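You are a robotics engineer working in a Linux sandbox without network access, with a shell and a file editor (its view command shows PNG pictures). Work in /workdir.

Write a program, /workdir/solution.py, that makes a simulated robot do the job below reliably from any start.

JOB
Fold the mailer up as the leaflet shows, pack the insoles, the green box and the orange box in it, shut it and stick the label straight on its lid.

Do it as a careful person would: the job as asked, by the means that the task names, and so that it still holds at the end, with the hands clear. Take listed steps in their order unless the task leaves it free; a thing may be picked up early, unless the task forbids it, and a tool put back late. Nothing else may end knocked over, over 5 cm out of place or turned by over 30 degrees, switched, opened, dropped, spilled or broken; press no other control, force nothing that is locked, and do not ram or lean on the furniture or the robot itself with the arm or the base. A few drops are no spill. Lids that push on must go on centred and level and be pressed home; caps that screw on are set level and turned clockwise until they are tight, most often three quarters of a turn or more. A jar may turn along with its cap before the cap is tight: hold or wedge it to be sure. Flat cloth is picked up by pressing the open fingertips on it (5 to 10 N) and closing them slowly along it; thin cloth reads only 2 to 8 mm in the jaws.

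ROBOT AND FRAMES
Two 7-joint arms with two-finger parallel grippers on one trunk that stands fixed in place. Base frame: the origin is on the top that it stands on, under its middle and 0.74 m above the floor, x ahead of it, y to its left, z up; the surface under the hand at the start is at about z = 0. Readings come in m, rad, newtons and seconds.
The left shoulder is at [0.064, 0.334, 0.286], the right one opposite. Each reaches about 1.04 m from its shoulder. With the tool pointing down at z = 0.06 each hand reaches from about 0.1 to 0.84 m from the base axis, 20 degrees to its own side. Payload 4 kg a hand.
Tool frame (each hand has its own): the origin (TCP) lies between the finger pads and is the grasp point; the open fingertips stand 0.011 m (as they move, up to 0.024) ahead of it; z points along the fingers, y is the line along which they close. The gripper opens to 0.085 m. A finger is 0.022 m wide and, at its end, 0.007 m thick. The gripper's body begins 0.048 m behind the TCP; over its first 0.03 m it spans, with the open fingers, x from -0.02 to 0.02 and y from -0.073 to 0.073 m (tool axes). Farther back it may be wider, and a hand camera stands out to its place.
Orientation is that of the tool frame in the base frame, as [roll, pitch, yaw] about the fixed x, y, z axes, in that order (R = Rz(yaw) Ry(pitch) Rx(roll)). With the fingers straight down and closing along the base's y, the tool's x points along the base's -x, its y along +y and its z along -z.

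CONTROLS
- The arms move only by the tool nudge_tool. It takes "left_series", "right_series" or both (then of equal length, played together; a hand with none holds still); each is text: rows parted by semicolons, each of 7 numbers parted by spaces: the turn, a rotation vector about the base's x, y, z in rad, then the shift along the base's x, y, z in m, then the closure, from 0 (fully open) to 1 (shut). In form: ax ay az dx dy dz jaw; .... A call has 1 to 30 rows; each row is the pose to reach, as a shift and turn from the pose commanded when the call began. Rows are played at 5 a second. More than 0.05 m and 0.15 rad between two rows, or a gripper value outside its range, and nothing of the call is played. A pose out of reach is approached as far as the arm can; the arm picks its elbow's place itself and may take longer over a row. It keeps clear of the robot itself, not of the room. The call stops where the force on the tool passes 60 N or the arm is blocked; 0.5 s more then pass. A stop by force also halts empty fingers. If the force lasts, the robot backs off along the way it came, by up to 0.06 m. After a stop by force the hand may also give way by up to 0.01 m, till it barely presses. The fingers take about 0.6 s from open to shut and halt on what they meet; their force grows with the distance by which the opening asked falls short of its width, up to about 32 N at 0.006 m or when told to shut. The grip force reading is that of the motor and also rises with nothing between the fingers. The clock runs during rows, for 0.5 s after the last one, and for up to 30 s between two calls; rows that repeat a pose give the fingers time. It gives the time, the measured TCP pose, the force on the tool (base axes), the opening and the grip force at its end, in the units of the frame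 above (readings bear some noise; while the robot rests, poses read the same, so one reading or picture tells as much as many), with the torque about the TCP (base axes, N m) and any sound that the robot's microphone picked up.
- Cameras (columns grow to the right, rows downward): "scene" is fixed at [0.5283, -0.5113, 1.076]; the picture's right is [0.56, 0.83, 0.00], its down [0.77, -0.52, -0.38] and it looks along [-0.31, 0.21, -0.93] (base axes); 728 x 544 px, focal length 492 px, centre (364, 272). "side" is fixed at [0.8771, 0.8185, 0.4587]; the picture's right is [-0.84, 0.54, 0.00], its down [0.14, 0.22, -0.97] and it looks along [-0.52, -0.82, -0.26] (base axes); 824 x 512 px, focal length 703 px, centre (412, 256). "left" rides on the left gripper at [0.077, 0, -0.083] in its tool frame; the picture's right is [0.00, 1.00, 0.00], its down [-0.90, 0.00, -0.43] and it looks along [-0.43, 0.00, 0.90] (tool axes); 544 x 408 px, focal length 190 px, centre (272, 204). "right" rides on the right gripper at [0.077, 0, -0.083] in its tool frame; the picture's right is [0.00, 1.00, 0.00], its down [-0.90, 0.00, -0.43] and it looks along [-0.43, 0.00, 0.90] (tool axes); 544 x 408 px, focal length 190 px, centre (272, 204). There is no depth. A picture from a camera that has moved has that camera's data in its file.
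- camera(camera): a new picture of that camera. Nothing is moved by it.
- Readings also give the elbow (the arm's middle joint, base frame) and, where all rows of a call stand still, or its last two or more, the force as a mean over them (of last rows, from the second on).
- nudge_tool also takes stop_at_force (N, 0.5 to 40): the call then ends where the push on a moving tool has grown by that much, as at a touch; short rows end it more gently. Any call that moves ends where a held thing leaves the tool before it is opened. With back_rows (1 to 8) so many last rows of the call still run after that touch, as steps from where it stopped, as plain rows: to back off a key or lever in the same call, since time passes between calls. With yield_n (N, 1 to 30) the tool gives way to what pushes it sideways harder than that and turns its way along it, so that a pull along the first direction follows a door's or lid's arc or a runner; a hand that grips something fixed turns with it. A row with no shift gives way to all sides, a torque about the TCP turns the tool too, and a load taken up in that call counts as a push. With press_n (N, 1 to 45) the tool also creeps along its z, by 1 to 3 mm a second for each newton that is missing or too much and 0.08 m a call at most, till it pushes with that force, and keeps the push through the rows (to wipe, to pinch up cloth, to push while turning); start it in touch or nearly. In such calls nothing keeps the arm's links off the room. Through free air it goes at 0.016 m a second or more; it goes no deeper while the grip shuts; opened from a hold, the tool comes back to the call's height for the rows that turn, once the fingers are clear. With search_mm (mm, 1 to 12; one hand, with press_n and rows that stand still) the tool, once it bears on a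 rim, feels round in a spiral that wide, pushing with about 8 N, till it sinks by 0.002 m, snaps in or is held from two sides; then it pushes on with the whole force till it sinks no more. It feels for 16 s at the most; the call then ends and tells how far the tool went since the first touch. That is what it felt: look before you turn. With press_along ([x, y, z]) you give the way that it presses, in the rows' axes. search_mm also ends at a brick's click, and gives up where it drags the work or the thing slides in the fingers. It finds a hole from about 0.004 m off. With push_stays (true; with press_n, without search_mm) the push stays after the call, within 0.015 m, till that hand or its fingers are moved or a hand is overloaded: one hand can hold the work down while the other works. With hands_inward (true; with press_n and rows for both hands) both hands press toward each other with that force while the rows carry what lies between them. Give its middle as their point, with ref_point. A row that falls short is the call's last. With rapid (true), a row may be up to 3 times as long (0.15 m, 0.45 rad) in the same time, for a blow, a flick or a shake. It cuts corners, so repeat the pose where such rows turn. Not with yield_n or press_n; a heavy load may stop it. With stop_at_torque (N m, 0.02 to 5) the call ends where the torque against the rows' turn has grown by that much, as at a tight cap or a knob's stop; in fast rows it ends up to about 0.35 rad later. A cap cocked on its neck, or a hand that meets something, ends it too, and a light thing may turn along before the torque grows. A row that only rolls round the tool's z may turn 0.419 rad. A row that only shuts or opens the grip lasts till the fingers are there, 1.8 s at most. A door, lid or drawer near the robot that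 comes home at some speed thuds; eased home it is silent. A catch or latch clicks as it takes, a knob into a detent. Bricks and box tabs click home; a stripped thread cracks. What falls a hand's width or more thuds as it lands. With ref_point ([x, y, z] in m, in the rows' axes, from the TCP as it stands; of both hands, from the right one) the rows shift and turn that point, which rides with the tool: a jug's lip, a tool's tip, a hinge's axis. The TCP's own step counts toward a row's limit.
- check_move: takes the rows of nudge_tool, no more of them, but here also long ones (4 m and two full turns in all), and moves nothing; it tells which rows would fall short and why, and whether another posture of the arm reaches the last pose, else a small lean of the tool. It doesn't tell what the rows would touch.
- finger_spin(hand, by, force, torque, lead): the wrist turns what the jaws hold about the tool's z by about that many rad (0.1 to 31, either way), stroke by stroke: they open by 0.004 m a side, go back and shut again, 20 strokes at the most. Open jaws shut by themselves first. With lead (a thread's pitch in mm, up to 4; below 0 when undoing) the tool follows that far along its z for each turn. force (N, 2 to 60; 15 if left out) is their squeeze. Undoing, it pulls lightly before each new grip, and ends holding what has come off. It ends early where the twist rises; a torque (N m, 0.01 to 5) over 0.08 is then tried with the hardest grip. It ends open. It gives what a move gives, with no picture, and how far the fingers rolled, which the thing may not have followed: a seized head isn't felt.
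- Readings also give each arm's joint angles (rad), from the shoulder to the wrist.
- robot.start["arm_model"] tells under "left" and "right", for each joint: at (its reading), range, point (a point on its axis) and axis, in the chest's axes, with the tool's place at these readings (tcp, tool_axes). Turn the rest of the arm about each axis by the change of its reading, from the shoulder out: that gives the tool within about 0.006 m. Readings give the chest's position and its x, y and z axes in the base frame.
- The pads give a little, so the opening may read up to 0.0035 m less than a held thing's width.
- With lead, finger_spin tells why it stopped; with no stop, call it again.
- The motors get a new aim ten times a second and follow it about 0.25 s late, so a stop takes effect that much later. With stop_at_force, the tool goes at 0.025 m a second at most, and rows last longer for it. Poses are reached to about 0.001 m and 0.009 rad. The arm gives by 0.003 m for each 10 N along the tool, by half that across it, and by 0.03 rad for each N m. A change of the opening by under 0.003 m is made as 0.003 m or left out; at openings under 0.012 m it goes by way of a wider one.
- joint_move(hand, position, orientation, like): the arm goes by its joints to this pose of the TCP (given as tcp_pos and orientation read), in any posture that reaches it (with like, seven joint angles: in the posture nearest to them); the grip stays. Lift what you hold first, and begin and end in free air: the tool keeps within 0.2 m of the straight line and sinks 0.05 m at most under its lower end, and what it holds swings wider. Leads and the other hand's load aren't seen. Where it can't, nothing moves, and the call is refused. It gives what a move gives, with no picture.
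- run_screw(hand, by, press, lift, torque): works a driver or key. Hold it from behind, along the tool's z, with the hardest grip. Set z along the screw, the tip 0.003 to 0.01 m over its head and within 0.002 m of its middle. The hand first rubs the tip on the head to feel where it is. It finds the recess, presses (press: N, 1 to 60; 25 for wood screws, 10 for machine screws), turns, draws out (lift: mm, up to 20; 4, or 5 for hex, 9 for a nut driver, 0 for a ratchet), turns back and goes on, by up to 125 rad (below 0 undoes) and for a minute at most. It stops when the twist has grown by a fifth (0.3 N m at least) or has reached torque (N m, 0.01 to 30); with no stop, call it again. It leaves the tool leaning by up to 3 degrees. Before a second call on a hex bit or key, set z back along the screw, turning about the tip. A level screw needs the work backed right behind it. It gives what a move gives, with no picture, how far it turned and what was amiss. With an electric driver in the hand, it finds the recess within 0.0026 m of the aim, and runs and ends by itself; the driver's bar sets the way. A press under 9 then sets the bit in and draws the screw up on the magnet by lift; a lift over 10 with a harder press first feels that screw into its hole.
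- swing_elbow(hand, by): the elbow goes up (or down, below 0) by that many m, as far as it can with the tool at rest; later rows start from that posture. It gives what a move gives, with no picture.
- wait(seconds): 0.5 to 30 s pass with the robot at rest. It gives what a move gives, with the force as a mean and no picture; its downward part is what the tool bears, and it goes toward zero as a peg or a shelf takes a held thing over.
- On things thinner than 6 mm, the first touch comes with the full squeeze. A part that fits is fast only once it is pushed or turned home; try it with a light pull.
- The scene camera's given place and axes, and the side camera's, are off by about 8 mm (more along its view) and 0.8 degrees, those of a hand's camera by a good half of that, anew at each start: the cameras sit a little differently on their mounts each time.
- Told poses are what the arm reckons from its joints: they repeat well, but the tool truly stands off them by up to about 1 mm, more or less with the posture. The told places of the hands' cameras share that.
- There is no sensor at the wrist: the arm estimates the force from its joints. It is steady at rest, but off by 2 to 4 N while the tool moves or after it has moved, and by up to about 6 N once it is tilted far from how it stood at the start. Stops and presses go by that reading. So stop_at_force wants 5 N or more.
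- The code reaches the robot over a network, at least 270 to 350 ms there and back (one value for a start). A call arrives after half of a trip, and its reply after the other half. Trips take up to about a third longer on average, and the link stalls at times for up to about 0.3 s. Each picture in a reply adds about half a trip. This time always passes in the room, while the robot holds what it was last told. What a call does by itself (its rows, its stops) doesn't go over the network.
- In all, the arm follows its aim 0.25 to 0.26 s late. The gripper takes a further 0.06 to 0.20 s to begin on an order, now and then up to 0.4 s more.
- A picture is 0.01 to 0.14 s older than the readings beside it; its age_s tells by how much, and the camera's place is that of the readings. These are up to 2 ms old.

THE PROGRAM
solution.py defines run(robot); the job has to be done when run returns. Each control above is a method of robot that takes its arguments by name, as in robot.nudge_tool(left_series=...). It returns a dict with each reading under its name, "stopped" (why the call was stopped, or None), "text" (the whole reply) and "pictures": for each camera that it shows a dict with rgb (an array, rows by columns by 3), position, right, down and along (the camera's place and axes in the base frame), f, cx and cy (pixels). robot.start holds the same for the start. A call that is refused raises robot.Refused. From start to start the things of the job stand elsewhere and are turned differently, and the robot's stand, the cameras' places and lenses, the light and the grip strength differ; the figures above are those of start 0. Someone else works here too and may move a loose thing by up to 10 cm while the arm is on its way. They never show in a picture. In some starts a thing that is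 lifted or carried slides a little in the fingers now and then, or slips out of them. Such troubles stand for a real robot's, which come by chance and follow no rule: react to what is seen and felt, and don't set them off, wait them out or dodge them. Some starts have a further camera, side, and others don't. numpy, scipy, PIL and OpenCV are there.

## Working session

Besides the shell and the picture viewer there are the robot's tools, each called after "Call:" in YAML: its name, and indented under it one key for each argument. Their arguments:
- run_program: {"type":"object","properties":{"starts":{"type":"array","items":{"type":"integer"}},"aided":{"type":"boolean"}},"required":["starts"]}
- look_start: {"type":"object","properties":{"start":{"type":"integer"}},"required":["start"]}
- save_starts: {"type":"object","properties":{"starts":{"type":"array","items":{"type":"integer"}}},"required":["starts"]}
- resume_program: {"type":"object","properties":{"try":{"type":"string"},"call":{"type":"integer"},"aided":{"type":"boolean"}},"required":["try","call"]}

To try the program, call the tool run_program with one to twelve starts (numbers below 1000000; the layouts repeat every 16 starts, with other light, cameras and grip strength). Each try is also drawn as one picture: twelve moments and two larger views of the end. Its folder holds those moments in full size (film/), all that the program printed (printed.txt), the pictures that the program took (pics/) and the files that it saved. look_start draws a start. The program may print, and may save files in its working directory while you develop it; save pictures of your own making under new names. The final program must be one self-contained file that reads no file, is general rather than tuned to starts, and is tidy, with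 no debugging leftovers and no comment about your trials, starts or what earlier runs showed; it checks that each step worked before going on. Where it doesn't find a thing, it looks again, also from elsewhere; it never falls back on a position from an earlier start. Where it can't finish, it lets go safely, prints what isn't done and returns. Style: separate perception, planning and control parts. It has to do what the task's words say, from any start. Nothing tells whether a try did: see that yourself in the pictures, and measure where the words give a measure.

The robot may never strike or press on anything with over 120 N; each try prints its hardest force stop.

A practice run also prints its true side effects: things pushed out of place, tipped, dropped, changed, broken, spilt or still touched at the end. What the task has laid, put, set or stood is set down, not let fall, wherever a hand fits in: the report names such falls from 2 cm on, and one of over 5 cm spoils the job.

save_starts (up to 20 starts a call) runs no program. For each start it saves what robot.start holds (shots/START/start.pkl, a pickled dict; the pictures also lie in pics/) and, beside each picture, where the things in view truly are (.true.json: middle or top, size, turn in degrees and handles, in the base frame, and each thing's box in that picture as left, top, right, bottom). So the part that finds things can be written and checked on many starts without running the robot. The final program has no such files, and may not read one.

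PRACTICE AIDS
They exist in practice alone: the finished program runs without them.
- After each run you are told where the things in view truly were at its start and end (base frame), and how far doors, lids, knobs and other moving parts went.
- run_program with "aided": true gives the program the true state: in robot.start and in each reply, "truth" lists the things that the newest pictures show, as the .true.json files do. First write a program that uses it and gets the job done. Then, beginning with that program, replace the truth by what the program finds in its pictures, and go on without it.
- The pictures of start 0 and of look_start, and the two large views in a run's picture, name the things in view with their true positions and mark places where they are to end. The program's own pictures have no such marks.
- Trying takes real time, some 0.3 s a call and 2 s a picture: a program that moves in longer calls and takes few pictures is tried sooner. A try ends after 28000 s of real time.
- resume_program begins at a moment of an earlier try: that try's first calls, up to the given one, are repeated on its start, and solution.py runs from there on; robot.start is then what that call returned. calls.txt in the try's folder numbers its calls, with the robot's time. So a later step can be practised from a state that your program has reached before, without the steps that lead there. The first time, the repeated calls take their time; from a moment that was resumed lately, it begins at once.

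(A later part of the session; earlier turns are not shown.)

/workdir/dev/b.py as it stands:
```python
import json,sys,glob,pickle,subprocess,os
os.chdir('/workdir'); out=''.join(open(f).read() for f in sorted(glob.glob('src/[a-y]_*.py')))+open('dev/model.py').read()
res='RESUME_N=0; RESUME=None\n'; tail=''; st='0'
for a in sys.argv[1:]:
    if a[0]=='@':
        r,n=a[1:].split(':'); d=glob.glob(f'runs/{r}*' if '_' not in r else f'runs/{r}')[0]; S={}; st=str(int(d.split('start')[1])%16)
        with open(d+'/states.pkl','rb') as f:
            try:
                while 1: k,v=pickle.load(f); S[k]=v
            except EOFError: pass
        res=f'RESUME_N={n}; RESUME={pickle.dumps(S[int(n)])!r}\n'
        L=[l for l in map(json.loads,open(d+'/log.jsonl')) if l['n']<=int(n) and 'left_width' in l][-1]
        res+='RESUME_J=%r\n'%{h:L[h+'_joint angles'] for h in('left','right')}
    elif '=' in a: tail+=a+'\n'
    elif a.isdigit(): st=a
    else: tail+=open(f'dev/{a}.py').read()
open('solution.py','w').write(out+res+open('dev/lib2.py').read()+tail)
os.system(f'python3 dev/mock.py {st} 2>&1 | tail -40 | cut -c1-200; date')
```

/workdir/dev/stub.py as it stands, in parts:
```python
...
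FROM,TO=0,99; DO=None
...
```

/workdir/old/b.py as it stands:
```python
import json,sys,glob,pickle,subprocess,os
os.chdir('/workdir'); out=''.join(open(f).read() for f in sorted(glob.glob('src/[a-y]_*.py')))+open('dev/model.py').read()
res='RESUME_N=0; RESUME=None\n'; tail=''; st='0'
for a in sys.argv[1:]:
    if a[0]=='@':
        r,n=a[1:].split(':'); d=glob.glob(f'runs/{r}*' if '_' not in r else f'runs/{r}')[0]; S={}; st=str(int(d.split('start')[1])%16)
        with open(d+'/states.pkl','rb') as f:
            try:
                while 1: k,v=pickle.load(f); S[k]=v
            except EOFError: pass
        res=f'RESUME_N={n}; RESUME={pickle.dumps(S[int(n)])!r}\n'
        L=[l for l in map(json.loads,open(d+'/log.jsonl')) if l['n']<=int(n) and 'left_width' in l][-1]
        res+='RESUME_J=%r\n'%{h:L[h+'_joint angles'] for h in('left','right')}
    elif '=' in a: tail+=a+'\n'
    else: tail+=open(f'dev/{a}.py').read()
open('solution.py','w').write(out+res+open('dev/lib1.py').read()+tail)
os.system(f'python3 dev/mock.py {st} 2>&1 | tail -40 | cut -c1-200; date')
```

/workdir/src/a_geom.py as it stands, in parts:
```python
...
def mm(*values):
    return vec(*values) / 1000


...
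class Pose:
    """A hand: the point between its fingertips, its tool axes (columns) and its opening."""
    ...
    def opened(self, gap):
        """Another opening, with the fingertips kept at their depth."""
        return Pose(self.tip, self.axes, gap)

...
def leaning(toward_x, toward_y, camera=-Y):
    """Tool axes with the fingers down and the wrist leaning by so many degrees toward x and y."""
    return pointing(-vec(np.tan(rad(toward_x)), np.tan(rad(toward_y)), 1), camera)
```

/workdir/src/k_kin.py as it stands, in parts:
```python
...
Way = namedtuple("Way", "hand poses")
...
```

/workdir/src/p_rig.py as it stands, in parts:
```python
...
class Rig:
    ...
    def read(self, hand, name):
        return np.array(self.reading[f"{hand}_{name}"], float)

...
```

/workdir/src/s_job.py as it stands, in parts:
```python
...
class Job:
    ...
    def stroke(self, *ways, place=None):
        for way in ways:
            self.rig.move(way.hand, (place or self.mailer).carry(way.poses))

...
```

Call:
run_program:
  starts: [48,49,50,52,53,54,55,59]
  aided: true

```text
start 48: the program ran to its end; ended at 601 s after 263 calls; force stops 0; side effects: none; picture: runs/058_start48/film.png
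truly, at the start (base frame, m): mailer middle [0.221, -0.22, 0.002], turned 96.0 degrees; insoles middle [0.16, -0.588, 0.017], turned -103.0 degrees; mailer inside top [0.217, -0.221, 0.003], turned 96.0 degrees; green box middle [0.081, -0.571, 0.017], turned -103.0 degrees; orange box middle [-0.002, -0.552, 0.017], turned -103.0 degrees; label middle [0.225, 0.164, 0.075], turned 73.0 degrees; work t-shirt middle [-0.052, -0.832, 0.048], its own corners (two of the hem, then the upper outer ends) [[-0.061, -0.738, 0.008], [-0.033, -0.842, 0.006], [-0.181, -0.751, 0.016], [0.007, -0.763, 0.005]], the middle of its top edge [-0.085, -0.942, 0.008], 12% lying open; goods board middle [0.086, -0.572, 0.005], turned -103.0 degrees; mailer right front ear middle [0.288, -0.102, 0.002], turned to -0.0 degrees (shut 90.0, open 0.0); mailer front wall middle [0.3, -0.212, 0.002], turned to 0.0 degrees (shut 90.0, open 0.0); laundry tub middle [-0.075, -0.84, 0.043], turned -180.0 degrees; mailer right outer wall middle [0.209, -0.097, 0.002], turned to -0.0 degrees (shut 90.0, open 0.0); mailer right wall top middle [0.206, -0.063, 0.002], turned to -0.0 degrees (shut 90.0, open 0.0); mailer right inner wall middle [0.202, -0.03, 0.002], turned to -0.0 degrees (shut 90.0, open 0.0); mailer left front ear middle [0.309, -0.323, 0.002], turned to -0.0 degrees (shut 90.0, open 0.0); mailer right back ear middle [0.133, -0.117, 0.002], turned to 0.0 degrees (shut 90.0, open 0.0)
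truly, at the end (base frame, m): mailer middle [0.254, -0.147, 0.002], turned 105.0 degrees; insoles middle [0.254, -0.147, 0.011], turned 110.0 degrees; mailer inside top [0.25, -0.148, 0.003], turned 105.0 degrees; green box middle [0.255, -0.15, 0.027], turned 104.0 degrees; orange box middle [0.255, -0.149, 0.043], turned 106.0 degrees; label middle [0.252, -0.146, 0.063], turned 104.0 degrees; mailer lid middle [0.254, -0.147, 0.061], turned to 90.8 degrees (shut 90.0, open 0.0); mailer back wall middle [0.207, -0.16, 0.032], turned to 91.1 degrees (shut 90.0, open 0.0); mailer left wall top middle [0.277, -0.234, 0.063], turned to 89.9 degrees (shut 90.0, open 0.0); mailer right wall top middle [0.23, -0.06, 0.063], turned to 87.5 degrees (shut 90.0, open 0.0); mailer right front ear middle [0.258, -0.053, 0.031], turned to 89.4 degrees (shut 90.0, open 0.0); mailer left lid wing middle [0.274, -0.227, 0.039], turned to 90.3 degrees (shut 90.0, open 0.0); mailer left back ear middle [0.251, -0.241, 0.03], turned to 89.9 degrees (shut 90.0, open 0.0); mailer left inner wall middle [0.276, -0.231, 0.033], turned to 89.4 degrees (shut 90.0, open 0.0); mailer left outer wall middle [0.278, -0.238, 0.032], turned to 89.6 degrees (shut 90.0, open 0.0); mailer right lid wing middle [0.231, -0.069, 0.039], turned to 91.0 degrees (shut 90.0, open 0.0)
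truly, parts that move: mailer right front ear turns from 90 (shut) to 0 (open) degrees: -0 at the start, -25.9 to 159.6 on the way, 89.4 at the end; mailer front wall turns from 90 (shut) to 0 (open) degrees: 0 at the start, 0 to 145.7 on the way, 89.2 at the end; mailer right outer wall turns from 90 (shut) to 0 (open) degrees: -0 at the start, -0 to 90.6 on the way, 89.5 at the end; mailer right wall top turns from 90 (shut) to 0 (open) degrees: -0 at the start, -0 to 98.6 on the way, 87.5 at the end; mailer right inner wall turns from 90 (shut) to 0 (open) degrees: -0 at the start, -0 to 115.3 on the way, 91.8 at the end; mailer left front ear turns from 90 (shut) to 0 (open) degrees: -0 at the start, -25.9 to 163.4 on the way, 89.6 at the end; mailer right back ear turns from 90 (shut) to 0 (open) degrees: 0 at the start, -14.2 to 159 on the way, 89.4 at the end; mailer left inner wall turns from 90 (shut) to 0 (open) degrees: -0 at the start, -0 to 113.6 on the way, 89.4 at the end
0:5 1:17 2:52 3:97 4:146 5:158 6:170 7:182 8:223 9:239 10:263 [263] t600 M(254,-147,105) F89 B91 L91 K89 Ef+89 Eb+89 O+90 T+88 I+92 W+91 Ef-90 Eb-90 O-90 T-90 I-89 W-90

start 49: the program ran to its end; ended at 350 s after 146 calls; force stops 0; side effects: order box is still touched; order box front is still touched; picture: runs/058_start49/film.png
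truly, at the start (base frame, m): mailer middle [0.157, -0.172, 0.002], turned 106.0 degrees; insoles middle [0.182, -0.628, 0.017], turned -173.0 degrees; mailer inside top [0.153, -0.173, 0.003], turned 106.0 degrees; green box middle [0.173, -0.548, 0.017], turned -173.0 degrees; orange box middle [0.163, -0.463, 0.017], turned -173.0 degrees; label middle [0.107, 0.163, 0.075], turned 62.0 degrees; work t-shirt middle [-0.102, -0.782, 0.048], its own corners (two of the hem, then the upper outer ends) [[-0.111, -0.688, 0.008], [-0.083, -0.792, 0.006], [-0.231, -0.701, 0.016], [-0.043, -0.713, 0.005]], the middle of its top edge [-0.135, -0.892, 0.008], 12% lying open; laundry tub middle [-0.125, -0.79, 0.043], turned -180.0 degrees; goods board middle [0.173, -0.553, 0.005], turned -173.0 degrees; mailer front wall middle [0.233, -0.15, 0.002], turned to 0.0 degrees (shut 90.0, open 0.0); mailer right front ear middle [0.201, -0.043, 0.002], turned to -0.0 degrees (shut 90.0, open 0.0); mailer left front ear middle [0.263, -0.257, 0.002], turned to -0.0 degrees (shut 90.0, open 0.0)
truly, at the end (base frame, m): mailer middle [0.254, -0.117, 0.002], turned 103.0 degrees; insoles middle [0.182, -0.628, 0.017], turned -173.0 degrees; mailer inside top [0.25, -0.118, 0.003], turned 103.0 degrees; green box middle [0.173, -0.548, 0.017], turned -173.0 degrees; orange box middle [0.163, -0.463, 0.017], turned -173.0 degrees; label middle [0.107, 0.163, 0.075], turned 62.0 degrees; mailer right front ear middle [0.261, -0.023, 0.031], turned to 89.4 degrees (shut 90.0, open 0.0); mailer front wall middle [0.302, -0.106, 0.032], turned to 89.9 degrees (shut 90.0, open 0.0); mailer right inner wall middle [0.235, -0.033, 0.033], turned to 88.0 degrees (shut 90.0, open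 0.0); mailer right outer wall middle [0.233, -0.026, 0.032], turned to 89.5 degrees (shut 90.0, open 0.0); mailer left lid wing middle [0.23, -0.229, 0.11], turned to 0.2 degrees (shut 90.0, open 0.0); mailer right wall top middle [0.234, -0.029, 0.062], turned to 91.3 degrees (shut 90.0, open 0.0); mailer left inner wall middle [0.278, -0.218, 0.071], turned to 45.4 degrees (shut 90.0, open 0.0); mailer right back ear middle [0.207, -0.035, 0.031], turned to 89.4 degrees (shut 90.0, open 0.0); mailer left wall top middle [0.284, -0.244, 0.053], turned to 53.1 degrees (shut 90.0, open 0.0); mailer tuck flap middle [0.217, -0.126, 0.182], turned to 19.6 degrees (shut 90.0, open 0.0)
truly, parts that move: mailer front wall turns from 90 (shut) to 0 (open) degrees: 0 at the start, 0 to 145.8 on the way, 89.9 at the end; mailer right front ear turns from 90 (shut) to 0 (open) degrees: -0 at the start, -26.2 to 162.5 on the way, 89.4 at the end; mailer left front ear turns from 90 (shut) to 0 (open) degrees: -0 at the start, -26.2 to 164.3 on the way, 90 at the end; mailer right outer wall turns from 90 (shut) to 0 (open) degrees: -0 at the start, -0 to 90.5 on the way, 89.5 at the end; mailer right wall top turns from 90 (shut) to 0 (open) degrees: -0 at the start, -0 to 98.4 on the way, 91.3 at the end; mailer right inner wall turns from 90 (shut) to 0 (open) degrees: -0 at the start, -0 to 115 on the way, 88 at the end; mailer right back ear turns from 90 (shut) to 0 (open) degrees: 0 at the start, -14 to 158.2 on the way, 89.4 at the end; mailer left inner wall turns from 90 (shut) to 0 (open) degrees: -0 at the start, -0 to 86.4 on the way, 45.4 at the end
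0:5 1:17 2:52 3:108 TROUBLE fold_side:roll.release the tab did not click home
[146] t350 M(254,-117,103) F90 B90 L2 K20 Ef+89 Eb+89 O+90 T+91 I+88 Ef-90 Eb-90 O-90 T-53 I-45

start 50: the program ran to its end; ended at 228 s after 90 calls; force stops 0; side effects: order box is still touched; order box front is still touched; picture: runs/058_start50/film.png
truly, at the start (base frame, m): mailer middle [0.194, -0.166, 0.002], turned 98.0 degrees; insoles middle [0.204, -0.698, 0.017], turned 180.0 degrees; mailer inside top [0.19, -0.167, 0.003], turned 98.0 degrees; green box middle [0.205, -0.618, 0.017], turned 180.0 degrees; orange box middle [0.205, -0.533, 0.017], turned 180.0 degrees; label middle [0.15, 0.129, 0.075], turned 86.0 degrees; work t-shirt middle [-0.052, -0.832, 0.048], its own corners (two of the hem, then the upper outer ends) [[-0.061, -0.738, 0.008], [-0.033, -0.842, 0.006], [-0.181, -0.751, 0.016], [0.007, -0.763, 0.005]], the middle of its top edge [-0.085, -0.942, 0.008], 12% lying open; laundry tub middle [-0.075, -0.84, 0.043], turned -180.0 degrees; goods board middle [0.205, -0.623, 0.005], turned 180.0 degrees; mailer front wall middle [0.273, -0.154, 0.002], turned to 0.0 degrees (shut 90.0, open 0.0); mailer right front ear middle [0.255, -0.045, 0.002], turned to -0.0 degrees (shut 90.0, open 0.0)
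truly, at the end (base frame, m): mailer middle [0.28, -0.161, 0.002], turned 88.0 degrees; insoles middle [0.204, -0.698, 0.017], turned 180.0 degrees; mailer inside top [0.276, -0.161, 0.003], turned 88.0 degrees; green box middle [0.205, -0.618, 0.017], turned 180.0 degrees; orange box middle [0.205, -0.533, 0.017], turned 180.0 degrees; label middle [0.15, 0.129, 0.075], turned 86.0 degrees; mailer front wall middle [0.329, -0.163, 0.032], turned to 89.9 degrees (shut 90.0, open 0.0); mailer left front ear middle [0.329, -0.274, 0.031], turned to -9.8 degrees (shut 90.0, open 0.0); mailer right lid wing middle [0.231, -0.056, 0.11], turned to 1.5 degrees (shut 90.0, open 0.0); mailer right inner wall middle [0.283, -0.058, 0.069], turned to 48.2 degrees (shut 90.0, open 0.0); mailer left outer wall middle [0.276, -0.285, 0.002], turned to 0.2 degrees (shut 90.0, open 0.0); mailer right wall top middle [0.284, -0.031, 0.053], turned to 53.1 degrees (shut 90.0, open 0.0); mailer tuck flap middle [0.236, -0.16, 0.182], turned to 23.6 degrees (shut 90.0, open 0.0); mailer back wall middle [0.23, -0.16, 0.032], turned to 87.6 degrees (shut 90.0, open 0.0); mailer lid middle [0.227, -0.16, 0.11], turned to 1.0 degrees (shut 90.0, open 0.0); mailer right front ear middle [0.31, -0.072, 0.031], turned to 88.8 degrees (shut 90.0, open 0.0)
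truly, parts that move: mailer front wall turns from 90 (shut) to 0 (open) degrees: 0 at the start, 0 to 145.1 on the way, 89.9 at the end; mailer right front ear turns from 90 (shut) to 0 (open) degrees: -0 at the start, -24.2 to 165.9 on the way, 88.8 at the end; mailer right outer wall turns from 90 (shut) to 0 (open) degrees: -0 at the start, -0 to 90.5 on the way, 90.4 at the end; mailer right wall top turns from 90 (shut) to 0 (open) degrees: -0 at the start, -0 to 99 on the way, 53.1 at the end; mailer right inner wall turns from 90 (shut) to 0 (open) degrees: -0 at the start, -0 to 89.8 on the way, 48.2 at the end; mailer right back ear turns from 90 (shut) to 0 (open) degrees: 0 at the start, -15.7 to 158 on the way, 90.4 at the end; mailer left front ear turns from 90 (shut) to 0 (open) degrees: -0 at the start, -24.2 to -0 on the way, -9.8 at the end; mailer left inner wall turns from 90 (shut) to 0 (open) degrees: -0 at the start, -0 to 1.6 on the way, 1.3 at the end
0:5 1:17 2:52 TROUBLE fold_side:roll.release the tab did not click home
[90] t228 M(280,-161,88) F90 B88 K24 Ef+89 Eb+90 O+90 T+53 I+48 Ef--10 Eb--16

start 52: the program ran to its end; ended at 623 s after 266 calls; force stops 0; side effects: none; picture: runs/058_start52/film.png
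truly, at the start (base frame, m): mailer middle [0.222, -0.276, 0.002], turned 87.0 degrees; insoles middle [0.086, -0.572, 0.017], turned 68.0 degrees; mailer inside top [0.218, -0.276, 0.003], turned 87.0 degrees; green box middle [0.161, -0.602, 0.017], turned 68.0 degrees; orange box middle [0.24, -0.634, 0.017], turned 68.0 degrees; label middle [0.204, 0.139, 0.075], turned 88.0 degrees; work t-shirt middle [-0.052, -0.882, 0.048], its own corners (two of the hem, then the upper outer ends) [[-0.061, -0.788, 0.008], [-0.033, -0.892, 0.006], [-0.181, -0.801, 0.016], [0.007, -0.813, 0.005]], the middle of its top edge [-0.085, -0.992, 0.008], 12% lying open; laundry tub middle [-0.075, -0.89, 0.043], turned -180.0 degrees; goods board middle [0.157, -0.601, 0.005], turned 68.0 degrees; mailer right front ear middle [0.305, -0.168, 0.002], turned to -0.0 degrees (shut 90.0, open 0.0); mailer right inner wall middle [0.231, -0.085, 0.002], turned to -0.0 degrees (shut 90.0, open 0.0); mailer right wall top middle [0.229, -0.118, 0.002], turned to -0.0 degrees (shut 90.0, open 0.0); mailer front wall middle [0.301, -0.279, 0.002], turned to 0.0 degrees (shut 90.0, open 0.0); mailer right outer wall middle [0.228, -0.152, 0.002], turned to -0.0 degrees (shut 90.0, open 0.0); mailer left inner wall middle [0.214, -0.467, 0.002], turned to -0.0 degrees (shut 90.0, open 0.0)
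truly, at the end (base frame, m): mailer middle [0.254, -0.144, 0.002], turned 106.0 degrees; insoles middle [0.255, -0.147, 0.011], turned -70.0 degrees; mailer inside top [0.25, -0.145, 0.003], turned 106.0 degrees; green box middle [0.254, -0.145, 0.027], turned 106.0 degrees; orange box middle [0.252, -0.145, 0.043], turned 107.0 degrees; label middle [0.255, -0.139, 0.062], turned 103.0 degrees; mailer lid middle [0.253, -0.144, 0.06], turned to 91.5 degrees (shut 90.0, open 0.0); mailer back wall middle [0.207, -0.158, 0.032], turned to 91.2 degrees (shut 90.0, open 0.0); mailer left wall top middle [0.279, -0.231, 0.062], turned to 91.4 degrees (shut 90.0, open 0.0); mailer right wall top middle [0.228, -0.058, 0.063], turned to 88.0 degrees (shut 90.0, open 0.0); mailer right front ear middle [0.255, -0.05, 0.031], turned to 89.4 degrees (shut 90.0, open 0.0); mailer left lid wing middle [0.275, -0.223, 0.038], turned to 90.7 degrees (shut 90.0, open 0.0); mailer left back ear middle [0.253, -0.238, 0.03], turned to 89.4 degrees (shut 90.0, open 0.0); mailer left inner wall middle [0.278, -0.227, 0.033], turned to 87.9 degrees (shut 90.0, open 0.0); mailer right lid wing middle [0.229, -0.066, 0.038], turned to 91.3 degrees (shut 90.0, open 0.0); mailer right outer wall middle [0.228, -0.054, 0.032], turned to 89.5 degrees (shut 90.0, open 0.0)
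truly, parts that move: mailer right front ear turns from 90 (shut) to 0 (open) degrees: -0 at the start, -26.5 to 161 on the way, 89.4 at the end; mailer right inner wall turns from 90 (shut) to 0 (open) degrees: -0 at the start, -0 to 114.6 on the way, 91.3 at the end; mailer right wall top turns from 90 (shut) to 0 (open) degrees: -0 at the start, -0 to 98.7 on the way, 88 at the end; mailer front wall turns from 90 (shut) to 0 (open) degrees: 0 at the start, 0 to 145.9 on the way, 89.2 at the end; mailer right outer wall turns from 90 (shut) to 0 (open) degrees: -0 at the start, -0 to 90.6 on the way, 89.5 at the end; mailer left inner wall turns from 90 (shut) to 0 (open) degrees: -0 at the start, -0 to 110.8 on the way, 87.9 at the end; mailer right back ear turns from 90 (shut) to 0 (open) degrees: 0 at the start, -14.2 to 159.9 on the way, 89.4 at the end; mailer left front ear turns from 90 (shut) to 0 (open) degrees: -0 at the start, -26.5 to 161.5 on the way, 89.4 at the end
0:5 1:17 2:52 3:98 4:147 5:160 6:173 7:185 8:226 9:242 10:266 [266] t622 M(254,-144,106) F89 B91 L92 K88 Ef+89 Eb+89 O+90 T+88 I+91 W+91 Ef-89 Eb-89 O-90 T-91 I-88 W-91

start 53: the program ran to its end; ended at 604 s after 265 calls; force stops 0; side effects: none; picture: runs/058_start53/film.png
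truly, at the start (base frame, m): mailer middle [0.187, -0.134, 0.002], turned 55.0 degrees; insoles middle [0.249, -0.485, 0.017], turned -14.0 degrees; mailer inside top [0.183, -0.131, 0.003], turned 55.0 degrees; green box middle [0.23, -0.563, 0.017], turned -14.0 degrees; orange box middle [0.21, -0.645, 0.017], turned -14.0 degrees; label middle [0.2, 0.146, 0.075], turned 88.0 degrees; goods board middle [0.231, -0.558, 0.005], turned -14.0 degrees; mailer right front ear middle [0.315, -0.088, 0.002], turned to -0.0 degrees (shut 90.0, open 0.0); mailer right wall top middle [0.278, -0.005, 0.002], turned to -0.0 degrees (shut 90.0, open 0.0); mailer right inner wall middle [0.297, 0.022, 0.002], turned to -0.0 degrees (shut 90.0, open 0.0); mailer right outer wall middle [0.259, -0.033, 0.002], turned to -0.0 degrees (shut 90.0, open 0.0); mailer front wall middle [0.251, -0.179, 0.002], turned to 0.0 degrees (shut 90.0, open 0.0); mailer right back ear middle [0.188, 0.002, 0.002], turned to 0.0 degrees (shut 90.0, open 0.0); mailer back wall middle [0.122, -0.087, 0.002], turned to -0.0 degrees (shut 90.0, open 0.0); label feeder middle [0.15, 0.147, 0.038], turned 88.0 degrees; mailer left front ear middle [0.186, -0.269, 0.002], turned to -0.0 degrees (shut 90.0, open 0.0)
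truly, at the end (base frame, m): mailer middle [0.252, -0.147, 0.002], turned 106.0 degrees; insoles middle [0.252, -0.148, 0.011], turned 110.0 degrees; mailer inside top [0.249, -0.148, 0.003], turned 106.0 degrees; green box middle [0.253, -0.149, 0.027], turned 105.0 degrees; orange box middle [0.253, -0.149, 0.043], turned 106.0 degrees; label middle [0.25, -0.148, 0.062], turned 108.0 degrees; mailer lid middle [0.252, -0.147, 0.06], turned to 91.5 degrees (shut 90.0, open 0.0); mailer back wall middle [0.206, -0.161, 0.032], turned to 91.2 degrees (shut 90.0, open 0.0); mailer left wall top middle [0.278, -0.234, 0.063], turned to 87.2 degrees (shut 90.0, open 0.0); mailer right wall top middle [0.227, -0.061, 0.063], turned to 85.4 degrees (shut 90.0, open 0.0); mailer right front ear middle [0.254, -0.053, 0.031], turned to 89.4 degrees (shut 90.0, open 0.0); mailer left lid wing middle [0.274, -0.226, 0.038], turned to 90.7 degrees (shut 90.0, open 0.0); mailer left back ear middle [0.252, -0.241, 0.03], turned to 89.8 degrees (shut 90.0, open 0.0); mailer left inner wall middle [0.277, -0.23, 0.033], turned to 92.1 degrees (shut 90.0, open 0.0); mailer left outer wall middle [0.279, -0.237, 0.032], turned to 89.6 degrees (shut 90.0, open 0.0); mailer right lid wing middle [0.228, -0.07, 0.038], turned to 91.2 degrees (shut 90.0, open 0.0)
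truly, parts that move: mailer right front ear turns from 90 (shut) to 0 (open) degrees: -0 at the start, -27.6 to 166.1 on the way, 89.4 at the end; mailer right wall top turns from 90 (shut) to 0 (open) degrees: -0 at the start, -0 to 98.7 on the way, 85.4 at the end; mailer right inner wall turns from 90 (shut) to 0 (open) degrees: -0 at the start, -0 to 118.3 on the way, 93.9 at the end; mailer right outer wall turns from 90 (shut) to 0 (open) degrees: -0 at the start, -0 to 90.6 on the way, 89.6 at the end; mailer front wall turns from 90 (shut) to 0 (open) degrees: 0 at the start, 0 to 146.3 on the way, 89.2 at the end; mailer right back ear turns from 90 (shut) to 0 (open) degrees: 0 at the start, -13.5 to 154.7 on the way, 89.4 at the end; mailer back wall turns from 90 (shut) to 0 (open) degrees: -0 at the start, -0 to 149.3 on the way, 91.2 at the end; mailer left front ear turns from 90 (shut) to 0 (open) degrees: -0 at the start, -27.6 to 163.2 on the way, 89.7 at the end
0:5 1:17 2:52 3:99 4:148 5:160 6:172 7:184 8:225 9:241 10:265 [265] t602 M(252,-147,106) F89 B91 L92 K88 Ef+89 Eb+89 O+90 T+85 I+94 W+91 Ef-90 Eb-90 O-90 T-87 I-92 W-91

start 54: the program ran to its end; ended at 638 s after 274 calls; force stops 0; side effects: none; picture: runs/058_start54/film.png
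truly, at the start (base frame, m): mailer middle [0.216, -0.17, 0.002], turned 72.0 degrees; insoles middle [0.242, -0.61, 0.017], turned -180.0 degrees; mailer inside top [0.212, -0.169, 0.003], turned 72.0 degrees; green box middle [0.242, -0.53, 0.017], turned -180.0 degrees; orange box middle [0.242, -0.445, 0.017], turned -180.0 degrees; label middle [0.25, 0.181, 0.075], turned 103.0 degrees; mailer right front ear middle [0.324, -0.087, 0.002], turned to -0.0 degrees (shut 90.0, open 0.0); mailer right wall top middle [0.264, -0.019, 0.002], turned to -0.0 degrees (shut 90.0, open 0.0); mailer right outer wall middle [0.254, -0.052, 0.002], turned to -0.0 degrees (shut 90.0, open 0.0); mailer right inner wall middle [0.274, 0.012, 0.002], turned to -0.0 degrees (shut 90.0, open 0.0); mailer front wall middle [0.292, -0.194, 0.002], turned to 0.0 degrees (shut 90.0, open 0.0); mailer right back ear middle [0.175, -0.04, 0.002], turned to 0.0 degrees (shut 90.0, open 0.0); goods board middle [0.242, -0.535, 0.005], turned -180.0 degrees; mailer back wall middle [0.14, -0.146, 0.002], turned to -0.0 degrees (shut 90.0, open 0.0); label feeder middle [0.202, 0.17, 0.038], turned 103.0 degrees; work t-shirt middle [-0.052, -0.782, 0.048], its own corners (two of the hem, then the upper outer ends) [[-0.061, -0.688, 0.008], [-0.033, -0.792, 0.006], [-0.181, -0.701, 0.016], [0.007, -0.713, 0.005]], the middle of its top edge [-0.085, -0.892, 0.008], 12% lying open
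truly, at the end (base frame, m): mailer middle [0.253, -0.146, 0.002], turned 106.0 degrees; insoles middle [0.254, -0.146, 0.011], turned -70.0 degrees; mailer inside top [0.249, -0.148, 0.003], turned 106.0 degrees; green box middle [0.254, -0.147, 0.027], turned -75.0 degrees; orange box middle [0.254, -0.148, 0.043], turned -74.0 degrees; label middle [0.253, -0.145, 0.062], turned 104.0 degrees; mailer lid middle [0.253, -0.147, 0.061], turned to 91.2 degrees (shut 90.0, open 0.0); mailer back wall middle [0.206, -0.159, 0.032], turned to 91.2 degrees (shut 90.0, open 0.0); mailer left wall top middle [0.277, -0.233, 0.063], turned to 84.5 degrees (shut 90.0, open 0.0); mailer right front ear middle [0.256, -0.052, 0.031], turned to 89.4 degrees (shut 90.0, open 0.0); mailer right wall top middle [0.229, -0.06, 0.063], turned to 77.4 degrees (shut 90.0, open 0.0); mailer left lid wing middle [0.274, -0.226, 0.038], turned to 90.8 degrees (shut 90.0, open 0.0); mailer left back ear middle [0.251, -0.24, 0.03], turned to 90.0 degrees (shut 90.0, open 0.0); mailer left inner wall middle [0.276, -0.23, 0.034], turned to 94.8 degrees (shut 90.0, open 0.0); mailer left outer wall middle [0.278, -0.237, 0.032], turned to 89.6 degrees (shut 90.0, open 0.0); mailer right lid wing middle [0.23, -0.068, 0.038], turned to 91.0 degrees (shut 90.0, open 0.0)
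truly, parts that move: mailer right front ear turns from 90 (shut) to 0 (open) degrees: -0 at the start, -26.4 to 161 on the way, 89.4 at the end; mailer right wall top turns from 90 (shut) to 0 (open) degrees: -0 at the start, -0 to 83.5 on the way, 77.4 at the end; mailer right outer wall turns from 90 (shut) to 0 (open) degrees: -0 at the start, -0 to 90.5 on the way, 89.7 at the end; mailer right inner wall turns from 90 (shut) to 0 (open) degrees: -0 at the start, -0 to 120.1 on the way, 101.8 at the end; mailer front wall turns from 90 (shut) to 0 (open) degrees: 0 at the start, 0 to 145.9 on the way, 89.2 at the end; mailer right back ear turns from 90 (shut) to 0 (open) degrees: 0 at the start, -15.6 to 156.8 on the way, 89.4 at the end; mailer back wall turns from 90 (shut) to 0 (open) degrees: -0 at the start, -0 to 150.5 on the way, 91.2 at the end; mailer left front ear turns from 90 (shut) to 0 (open) degrees: -0 at the start, -26.4 to 164.1 on the way, 89.7 at the end
0:5 1:17 2:52 3:108 4:157 5:169 6:181 7:193 8:234 9:250 10:274 [274] t637 M(253,-146,106) F89 B91 L91 K88 Ef+89 Eb+89 O+90 T+77 I+102 W+91 Ef-90 Eb-90 O-90 T-84 I-95 W-91

start 55: the program ran to its end; ended at 223 s after 90 calls; force stops 0; side effects: order box is still touched; order box front is still touched; picture: runs/058_start55/film.png
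truly, at the start (base frame, m): mailer middle [0.197, -0.252, 0.002], turned 80.0 degrees; insoles middle [-0.003, -0.633, 0.017], turned 96.0 degrees; mailer inside top [0.193, -0.251, 0.003], turned 80.0 degrees; green box middle [0.077, -0.625, 0.017], turned 96.0 degrees; orange box middle [0.162, -0.617, 0.017], turned 96.0 degrees; label middle [0.187, 0.048, 0.075], turned 81.0 degrees; goods board middle [0.072, -0.626, 0.005], turned 96.0 degrees; work t-shirt middle [-0.052, -0.882, 0.048], its own corners (two of the hem, then the upper outer ends) [[-0.061, -0.788, 0.008], [-0.033, -0.892, 0.006], [-0.181, -0.801, 0.016], [0.007, -0.813, 0.005]], the middle of its top edge [-0.085, -0.992, 0.008], 12% lying open; laundry tub middle [-0.075, -0.89, 0.043], turned -180.0 degrees; mailer right front ear middle [0.293, -0.156, 0.002], turned to -0.0 degrees (shut 90.0, open 0.0); mailer left inner wall middle [0.164, -0.44, 0.002], turned to -0.0 degrees (shut 90.0, open 0.0); mailer left wall top middle [0.169, -0.407, 0.002], turned to -0.0 degrees (shut 90.0, open 0.0); mailer right inner wall middle [0.23, -0.064, 0.002], turned to -0.0 degrees (shut 90.0, open 0.0); mailer right wall top middle [0.224, -0.096, 0.002], turned to -0.0 degrees (shut 90.0, open 0.0)
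truly, at the end (base frame, m): mailer middle [0.297, -0.163, 0.002], turned 81.0 degrees; insoles middle [-0.003, -0.633, 0.017], turned 96.0 degrees; mailer inside top [0.293, -0.162, 0.003], turned 81.0 degrees; green box middle [0.077, -0.625, 0.017], turned 96.0 degrees; orange box middle [0.162, -0.617, 0.017], turned 96.0 degrees; label middle [0.187, 0.048, 0.075], turned 81.0 degrees; mailer front wall middle [0.346, -0.171, 0.032], turned to 90.0 degrees (shut 90.0, open 0.0); mailer left front ear middle [0.332, -0.281, 0.031], turned to -12.1 degrees (shut 90.0, open 0.0); mailer right lid wing middle [0.263, -0.052, 0.11], turned to 1.1 degrees (shut 90.0, open 0.0); mailer right inner wall middle [0.314, -0.061, 0.07], turned to 46.8 degrees (shut 90.0, open 0.0); mailer left outer wall middle [0.277, -0.285, 0.002], turned to 0.3 degrees (shut 90.0, open 0.0); mailer right wall top middle [0.319, -0.034, 0.053], turned to 53.3 degrees (shut 90.0, open 0.0); mailer tuck flap middle [0.254, -0.156, 0.182], turned to 23.4 degrees (shut 90.0, open 0.0); mailer back wall middle [0.248, -0.155, 0.032], turned to 87.6 degrees (shut 90.0, open 0.0); mailer lid middle [0.245, -0.154, 0.11], turned to 0.9 degrees (shut 90.0, open 0.0); mailer right front ear middle [0.339, -0.078, 0.031], turned to 88.8 degrees (shut 90.0, open 0.0)
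truly, parts that move: mailer right front ear turns from 90 (shut) to 0 (open) degrees: -0 at the start, -27.9 to 161.7 on the way, 88.8 at the end; mailer left inner wall turns from 90 (shut) to 0 (open) degrees: -0 at the start, -0 to 1.5 on the way, 1.2 at the end; mailer left wall top turns from 90 (shut) to 0 (open) degrees: -0 at the start, -1.4 to -0 on the way, -1.2 at the end; mailer right inner wall turns from 90 (shut) to 0 (open) degrees: -0 at the start, -0 to 88.8 on the way, 46.8 at the end; mailer right wall top turns from 90 (shut) to 0 (open) degrees: -0 at the start, -0 to 98.9 on the way, 53.3 at the end; mailer right outer wall turns from 90 (shut) to 0 (open) degrees: -0 at the start, -0 to 90.5 on the way, 90.4 at the end; mailer right back ear turns from 90 (shut) to 0 (open) degrees: 0 at the start, -15.9 to 161.8 on the way, 90.3 at the end; mailer front wall turns from 90 (shut) to 0 (open) degrees: 0 at the start, 0 to 146.4 on the way, 90 at the end
0:5 1:17 2:52 TROUBLE fold_side:roll.release the tab did not click home
[90] t223 M(297,-163,81) F90 B88 K23 Ef+89 Eb+90 O+90 T+53 I+47 Ef--12 Eb--16

start 59: the program ran to its end; ended at 624 s after 273 calls; force stops 0; side effects: none; picture: runs/058_start59/film.png
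truly, at the start (base frame, m): mailer middle [0.221, -0.19, 0.002], turned 127.0 degrees; insoles middle [0.053, -0.553, 0.017], turned 78.0 degrees; mailer inside top [0.218, -0.193, 0.003], turned 127.0 degrees; green box middle [0.132, -0.57, 0.017], turned 78.0 degrees; orange box middle [0.215, -0.588, 0.017], turned 78.0 degrees; label middle [0.228, 0.147, 0.075], turned 83.0 degrees; work t-shirt middle [-0.052, -0.832, 0.048], its own corners (two of the hem, then the upper outer ends) [[-0.061, -0.738, 0.008], [-0.033, -0.842, 0.006], [-0.181, -0.751, 0.016], [0.007, -0.763, 0.005]], the middle of its top edge [-0.085, -0.942, 0.008], 12% lying open; laundry tub middle [-0.075, -0.84, 0.043], turned -180.0 degrees; mailer front wall middle [0.285, -0.143, 0.002], turned to 0.0 degrees (shut 90.0, open 0.0); mailer right front ear middle [0.217, -0.055, 0.002], turned to -0.0 degrees (shut 90.0, open 0.0); mailer left front ear middle [0.35, -0.233, 0.002], turned to -0.0 degrees (shut 90.0, open 0.0); goods board middle [0.127, -0.569, 0.005], turned 78.0 degrees; mailer right outer wall middle [0.147, -0.091, 0.002], turned to -0.0 degrees (shut 90.0, open 0.0); mailer right wall top middle [0.127, -0.063, 0.002], turned to -0.0 degrees (shut 90.0, open 0.0); mailer left outer wall middle [0.295, -0.29, 0.002], turned to -0.0 degrees (shut 90.0, open 0.0); label feeder middle [0.179, 0.153, 0.038], turned 83.0 degrees
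truly, at the end (base frame, m): mailer middle [0.254, -0.147, 0.002], turned 106.0 degrees; insoles middle [0.255, -0.147, 0.011], turned -68.0 degrees; mailer inside top [0.25, -0.148, 0.003], turned 106.0 degrees; green box middle [0.254, -0.147, 0.027], turned -74.0 degrees; orange box middle [0.253, -0.146, 0.043], turned 105.0 degrees; label middle [0.254, -0.149, 0.063], turned 106.0 degrees; mailer lid middle [0.254, -0.147, 0.06], turned to 91.4 degrees (shut 90.0, open 0.0); mailer back wall middle [0.208, -0.16, 0.032], turned to 91.2 degrees (shut 90.0, open 0.0); mailer left wall top middle [0.278, -0.234, 0.063], turned to 87.0 degrees (shut 90.0, open 0.0); mailer right front ear middle [0.257, -0.053, 0.031], turned to 89.4 degrees (shut 90.0, open 0.0); mailer right wall top middle [0.23, -0.06, 0.063], turned to 88.2 degrees (shut 90.0, open 0.0); mailer left lid wing middle [0.275, -0.226, 0.038], turned to 90.4 degrees (shut 90.0, open 0.0); mailer left back ear middle [0.252, -0.241, 0.03], turned to 89.4 degrees (shut 90.0, open 0.0); mailer left inner wall middle [0.277, -0.23, 0.033], turned to 92.3 degrees (shut 90.0, open 0.0); mailer left outer wall middle [0.279, -0.237, 0.032], turned to 89.6 degrees (shut 90.0, open 0.0); mailer right lid wing middle [0.231, -0.069, 0.038], turned to 91.9 degrees (shut 90.0, open 0.0)
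truly, parts that move: mailer front wall turns from 90 (shut) to 0 (open) degrees: 0 at the start, 0 to 144.5 on the way, 89.2 at the end; mailer right front ear turns from 90 (shut) to 0 (open) degrees: -0 at the start, -22.4 to 164.9 on the way, 89.4 at the end; mailer left front ear turns from 90 (shut) to 0 (open) degrees: -0 at the start, -22.4 to 163.6 on the way, 89.4 at the end; mailer right outer wall turns from 90 (shut) to 0 (open) degrees: -0 at the start, -0 to 90.6 on the way, 89.5 at the end; mailer right wall top turns from 90 (shut) to 0 (open) degrees: -0 at the start, -0 to 98.8 on the way, 88.2 at the end; mailer left outer wall turns from 90 (shut) to 0 (open) degrees: -0 at the start, -0.1 to 90.6 on the way, 89.6 at the end; mailer right inner wall turns from 90 (shut) to 0 (open) degrees: -0 at the start, -0 to 113.9 on the way, 91.2 at the end; mailer left inner wall turns from 90 (shut) to 0 (open) degrees: -0 at the start, -0 to 115.6 on the way, 92.3 at the end
0:5 1:16 2:51 3:107 4:156 5:168 6:180 7:192 8:233 9:249 10:273 [273] t623 M(254,-147,106) F89 B91 L91 K88 Ef+89 Eb+89 O+90 T+88 I+91 W+92 Ef-89 Eb-89 O-90 T-87 I-92 W-90
```

```bash
cd /workdir; python3 dev/lg.py 058 roll.curl,roll.pinch,roll.rock,roll.release O+ T+ I+ O- T- I- l r lw rw M B | cut -c1-150
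```

```text
## 058_start48
85 roll.curl M=285,-162,2,91,0 B=86 O+=90 T+=99 I+=55 l=4,1,8 lw=23.2 r=1,-0,10 rw=3.1
86 roll.pinch T+=87 I+=76 l=8,3,15 lw=19.3
87 roll.rock_out T+=64 I+=115 l=2,1,12 lw=10.1 r=0,1,7
88 roll.rock_in T+=91 I+=89 lw=14.0 r=1,-0,13
89 roll.release B=88 l=0,-0,1 lw=40.3 r=3,-0,16
130 roll.curl M=253,-116,2,102,0 O-=90 T-=99 I-=55 l=1,0,9 lw=2.8 r=-2,-2,5 rw=23.5
131 roll.pinch T-=89 I-=74 r=-3,-1,17 rw=19.6
132 roll.rock_out T-=66 I-=114 r=3,-1,13 rw=10.1
133 roll.rock_in T-=93 I-=87 r=0,2,21 rw=14.0
134 roll.release r=1,1,-1 rw=40.3
## 058_start49
96 roll.curl M=263,-190,2,91,0 B=87 O+=90 T+=98 I+=58 l=1,0,4 lw=22.3 r=1,-0,11 rw=3.2
97 roll.pinch T+=93 I+=68 l=5,3,10 lw=21.1
98 roll.rock_out T+=64 I+=115 lw=10.0
99 roll.rock_in T+=93 I+=88 lw=14.4
100 roll.release l=1,2,-1 lw=40.0
142 roll.curl M=254,-116,2,103,0 B=90 O-=90 T-=99 I-=54 l=2,1,8 lw=3.2 r=-6,-1,9 rw=23.6
143 roll.pinch T-=96 I-=64 r=-5,-0,18 rw=21.1
144 roll.rock_out T-=84 I-=82 r=1,-3,7 rw=14.4
145 roll.rock_in T-=80 I-=86 r=4,2,19 rw=18.7
146 roll.release T-=53 I-=45 r=1,-1,-1 rw=40.4
## 058_start50
86 roll.curl M=280,-162,2,88,0 B=88 O+=90 T+=99 I+=51 l=0,-1,7 lw=23.2 r=-0,-2,9 rw=3.2
87 roll.pinch T+=95 I+=64 l=1,-0,13 lw=19.9
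88 roll.rock_out T+=82 I+=86 l=1,-2,8 lw=13.7
89 roll.rock_in T+=78 I+=90 l=0,1,17 lw=17.7
90 roll.release T+=53 I+=48 l=-1,-2,-0 lw=40.5
## 058_start52
86 roll.curl M=285,-181,2,92,0 B=87 O+=90 T+=99 I+=54 l=3,1,8 lw=23.5 r=-1,0,11 rw=2.7
87 roll.pinch T+=90 I+=72 l=8,4,16 lw=19.7
88 roll.rock_out T+=65 I+=115 l=1,1,13 lw=9.9
89 roll.rock_in T+=92 I+=88 l=4,2,19 lw=13.9
90 roll.release l=-1,1,1 lw=40.5
131 roll.curl M=251,-115,2,102,0 B=90 T+=90 O-=90 T-=99 I-=56 l=2,1,10 lw=2.7 r=-3,-2,8 rw=23.5
132 roll.pinch T-=90 I-=72 r=-6,-2,16 rw=20.4
133 roll.rock_out T-=69 I-=111 r=1,2,14 rw=10.5
134 roll.rock_in T-=94 I-=86 r=-1,2,19 rw=14.3
135 roll.release r=0,1,-2 rw=40.8
## 058_start53
86 roll.curl M=280,-176,2,90,0 B=86 O+=90 T+=99 I+=55 l=2,1,7 lw=23.1 r=-1,-1,5 rw=2.6
87 roll.pinch T+=88 I+=75 l=6,3,15 lw=19.1
88 roll.rock_out T+=61 I+=118 l=0,1,12 lw=9.9 r=-1,-1,10 rw=3.3
89 roll.rock_in T+=88 I+=92 l=2,2,17 lw=13.5
90 roll.release l=-0,1,-1 lw=39.9 r=0,-1,5 rw=2.6
132 roll.curl M=251,-116,2,102,0 B=90 O-=90 T-=99 I-=56 l=2,0,4 lw=2.6 rw=23.8
133 roll.pinch T-=88 I-=74 r=-6,3,15 rw=20.1
134 roll.rock_out T-=63 I-=116 r=1,3,14 rw=9.9
135 roll.rock_in T-=90 I-=91 r=-1,3,21 rw=13.9
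136 roll.release r=-1,1,0 rw=40.3
## 058_start54
95 roll.curl M=292,-164,2,83,0 B=81 O+=90 T+=83 I+=74 lw=22.8 r=0,-0,16 rw=3.1
96 roll.pinch T+=67 I+=113 l=10,-0,13 lw=13.3
97 roll.rock_out T+=59 I+=120 l=-3,-1,6 lw=9.5
98 roll.rock_in T+=84 I+=97 l=2,1,12 lw=13.9
99 roll.release B=89 l=-1,-1,-2 lw=40.1 r=3,-0,4
141 roll.curl M=254,-115,2,102,0 T+=81 O-=90 T-=99 I-=56 l=-1,-1,7 lw=2.7 r=-1,1,3 rw=23.1
142 roll.pinch T-=86 I-=77 r=-3,3,17 rw=19.7
143 roll.rock_out T-=60 I-=120 r=3,3,16 rw=9.5
144 roll.rock_in T-=86 I-=94 r=1,2,22 rw=13.6
145 roll.release r=1,-0,0 rw=40.1
## 058_start55
86 roll.curl M=297,-163,2,81,0 B=88 O+=90 T+=99 I+=52 l=3,-0,7 lw=24.0 r=-3,-1,12 rw=2.9
87 roll.pinch T+=95 I+=64 l=7,2,13 lw=20.9
88 roll.rock_out T+=83 I+=85 l=3,1,6 lw=13.9
89 roll.rock_in T+=78 I+=89 l=3,3,15 lw=18.7
90 roll.release T+=53 I+=47 l=1,2,0 lw=40.3
## 058_start59
95 roll.curl M=290,-176,2,89,0 B=87 O+=90 T+=99 I+=54 l=4,-1,7 lw=23.4 r=-3,-2,11 rw=2.8
96 roll.pinch T+=90 I+=72 l=8,1,14 lw=19.2
97 roll.rock_out T+=66 I+=114 l=2,1,12 lw=10.1
98 roll.rock_in T+=92 I+=88 l=4,-1,18 lw=13.6
99 roll.release l=2,-3,-1 lw=39.9
140 roll.curl M=253,-114,2,102,0 B=90 O-=90 T-=99 I-=57 l=1,-3,7 lw=2.8 r=-4,-2,6 rw=23.1
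141 roll.pinch T-=88 I-=74 r=-5,2,16 rw=19.9
142 roll.rock_out T-=64 I-=116 r=2,0,13 rw=10.1
143 roll.rock_in T-=90 I-=91 r=-3,1,21 rw=14.0
144 roll.release r=-1,-2,-0 rw=40.3
```

```bash
cd /workdir && cat > dev/t.py <<'EOF'

def exp(j,s):
    side=1; hand='left'
    def f(x,z,lean,gap=0):
        axes = leaning(side * lean, -10)
        outward = axes[:, 1] * np.sign(side * axes[0, 1])
        return Pose(mm(side * x, -3, z) + outward * gap / 2000, axes, gap / 1000)
    def go(*P):
        j.stroke(Way(hand,[0.03,*P])); T=s.truth
        print(s.n,'T%.0f I%.0f w%.1f'%(T['mailer right wall top']['now'],T['mailer right inner wall']['now'],1000*j.rig.read(hand,'width')),(j.rig.read(hand,'force')@j.mailer.axes).round(),j.rig.clicks)
    go(f(71,32,-12,28))
    go(*[f(86,31,-12)]*3)
    go(f(86.5,31.5,-9),f(87,32,-6),f(88,32.5,-3))
    go(f(88.5,33,0),f(89,33.5,3))
    go(f(89.5,33,0),f(90.5,32,-4),f(91.5,31,-8))
    go(f(92.5,30,-12))
    go(f(93.5,29,-16))
    go(*[f(93.5,29,-16).opened(0.04)]*3)
DO="exp(j,s)"; FROM=99
EOF
python3 dev/b.py stub t @058_start50:86
```

```text
mock ok, t 10
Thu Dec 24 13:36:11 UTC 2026
```

Call:
resume_program:
  try: "058_start50"
  call: 86
  aided: true

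```text
start 50: the program ran to its end; ended at 230 s after 8 calls; force stops 0; side effects: order box is still touched; order box front is still touched; picture: runs/059_start50/film.png
truly, at the start (base frame, m): mailer middle [0.194, -0.166, 0.002], turned 98.0 degrees; insoles middle [0.204, -0.698, 0.017], turned 180.0 degrees; mailer inside top [0.19, -0.167, 0.003], turned 98.0 degrees; green box middle [0.205, -0.618, 0.017], turned 180.0 degrees; orange box middle [0.205, -0.533, 0.017], turned 180.0 degrees; label middle [0.15, 0.129, 0.075], turned 86.0 degrees; work t-shirt middle [-0.052, -0.832, 0.048], its own corners (two of the hem, then the upper outer ends) [[-0.061, -0.738, 0.008], [-0.033, -0.842, 0.006], [-0.181, -0.751, 0.016], [0.007, -0.763, 0.005]], the middle of its top edge [-0.085, -0.942, 0.008], 12% lying open; laundry tub middle [-0.075, -0.84, 0.043], turned -180.0 degrees; goods board middle [0.205, -0.623, 0.005], turned 180.0 degrees; mailer front wall middle [0.273, -0.154, 0.002], turned to 0.0 degrees (shut 90.0, open 0.0); mailer right front ear middle [0.255, -0.045, 0.002], turned to -0.0 degrees (shut 90.0, open 0.0)
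truly, at the end (base frame, m): mailer middle [0.28, -0.162, 0.002], turned 88.0 degrees; insoles middle [0.204, -0.698, 0.017], turned 180.0 degrees; mailer inside top [0.276, -0.162, 0.003], turned 88.0 degrees; green box middle [0.205, -0.618, 0.017], turned 180.0 degrees; orange box middle [0.205, -0.533, 0.017], turned 180.0 degrees; label middle [0.15, 0.129, 0.075], turned 86.0 degrees; mailer right wall top middle [0.282, -0.072, 0.062], turned to 92.8 degrees (shut 90.0, open 0.0); mailer right inner wall middle [0.282, -0.075, 0.033], turned to 86.5 degrees (shut 90.0, open 0.0); mailer right outer wall middle [0.282, -0.068, 0.032], turned to 89.6 degrees (shut 90.0, open 0.0); mailer right front ear middle [0.31, -0.072, 0.031], turned to 89.7 degrees (shut 90.0, open 0.0); mailer right back ear middle [0.254, -0.071, 0.031], turned to 89.6 degrees (shut 90.0, open 0.0); mailer front wall middle [0.329, -0.163, 0.032], turned to 90.0 degrees (shut 90.0, open 0.0); mailer left front ear middle [0.329, -0.274, 0.031], turned to -9.8 degrees (shut 90.0, open 0.0); mailer right lid wing middle [0.232, -0.056, 0.11], turned to 1.5 degrees (shut 90.0, open 0.0); mailer left outer wall middle [0.276, -0.286, 0.002], turned to 0.2 degrees (shut 90.0, open 0.0); mailer back wall middle [0.23, -0.16, 0.032], turned to 88.5 degrees (shut 90.0, open 0.0)
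truly, parts that move: mailer front wall turns from 90 (shut) to 0 (open) degrees: 0 at the start, 0 to 145.1 on the way, 90 at the end; mailer right front ear turns from 90 (shut) to 0 (open) degrees: -0 at the start, -24.2 to 165.9 on the way, 89.7 at the end; mailer right outer wall turns from 90 (shut) to 0 (open) degrees: -0 at the start, -0 to 90.6 on the way, 89.6 at the end; mailer right wall top turns from 90 (shut) to 0 (open) degrees: -0 at the start, -0 to 99 on the way, 92.8 at the end; mailer right inner wall turns from 90 (shut) to 0 (open) degrees: -0 at the start, -0 to 113.3 on the way, 86.5 at the end; mailer right back ear turns from 90 (shut) to 0 (open) degrees: 0 at the start, -15.7 to 158 on the way, 89.6 at the end; mailer left front ear turns from 90 (shut) to 0 (open) degrees: -0 at the start, -24.2 to -0 on the way, -9.8 at the end; mailer left inner wall turns from 90 (shut) to 0 (open) degrees: -0 at the start, -0 to 1.6 on the way, 1.3 at the end
87 T99 I54 w28.9 [-3. -1.  4.] 0
88 T86 I77 w23.2 [ 5.  0. 12.] 0
89 T68 I112 w10.1 [ 4.  1. 10.] 0
90 T66 I113 w10.1 [-4. -1.  7.] 0
91 T79 I101 w12.0 [-0. -1.  9.] 0
92 T86 I94 w14.1 [-1.  0. 12.] 1
93 T94 I86 w16.0 [ 2.  0. 12.] 1
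94 T93 I86 w40.9 [-2. -1. -0.] 1
[94] t230 M(280,-162,88) F90 B88 K24 Ef+90 Eb+90 O+90 T+93 I+86 Ef--10 Eb--16
```

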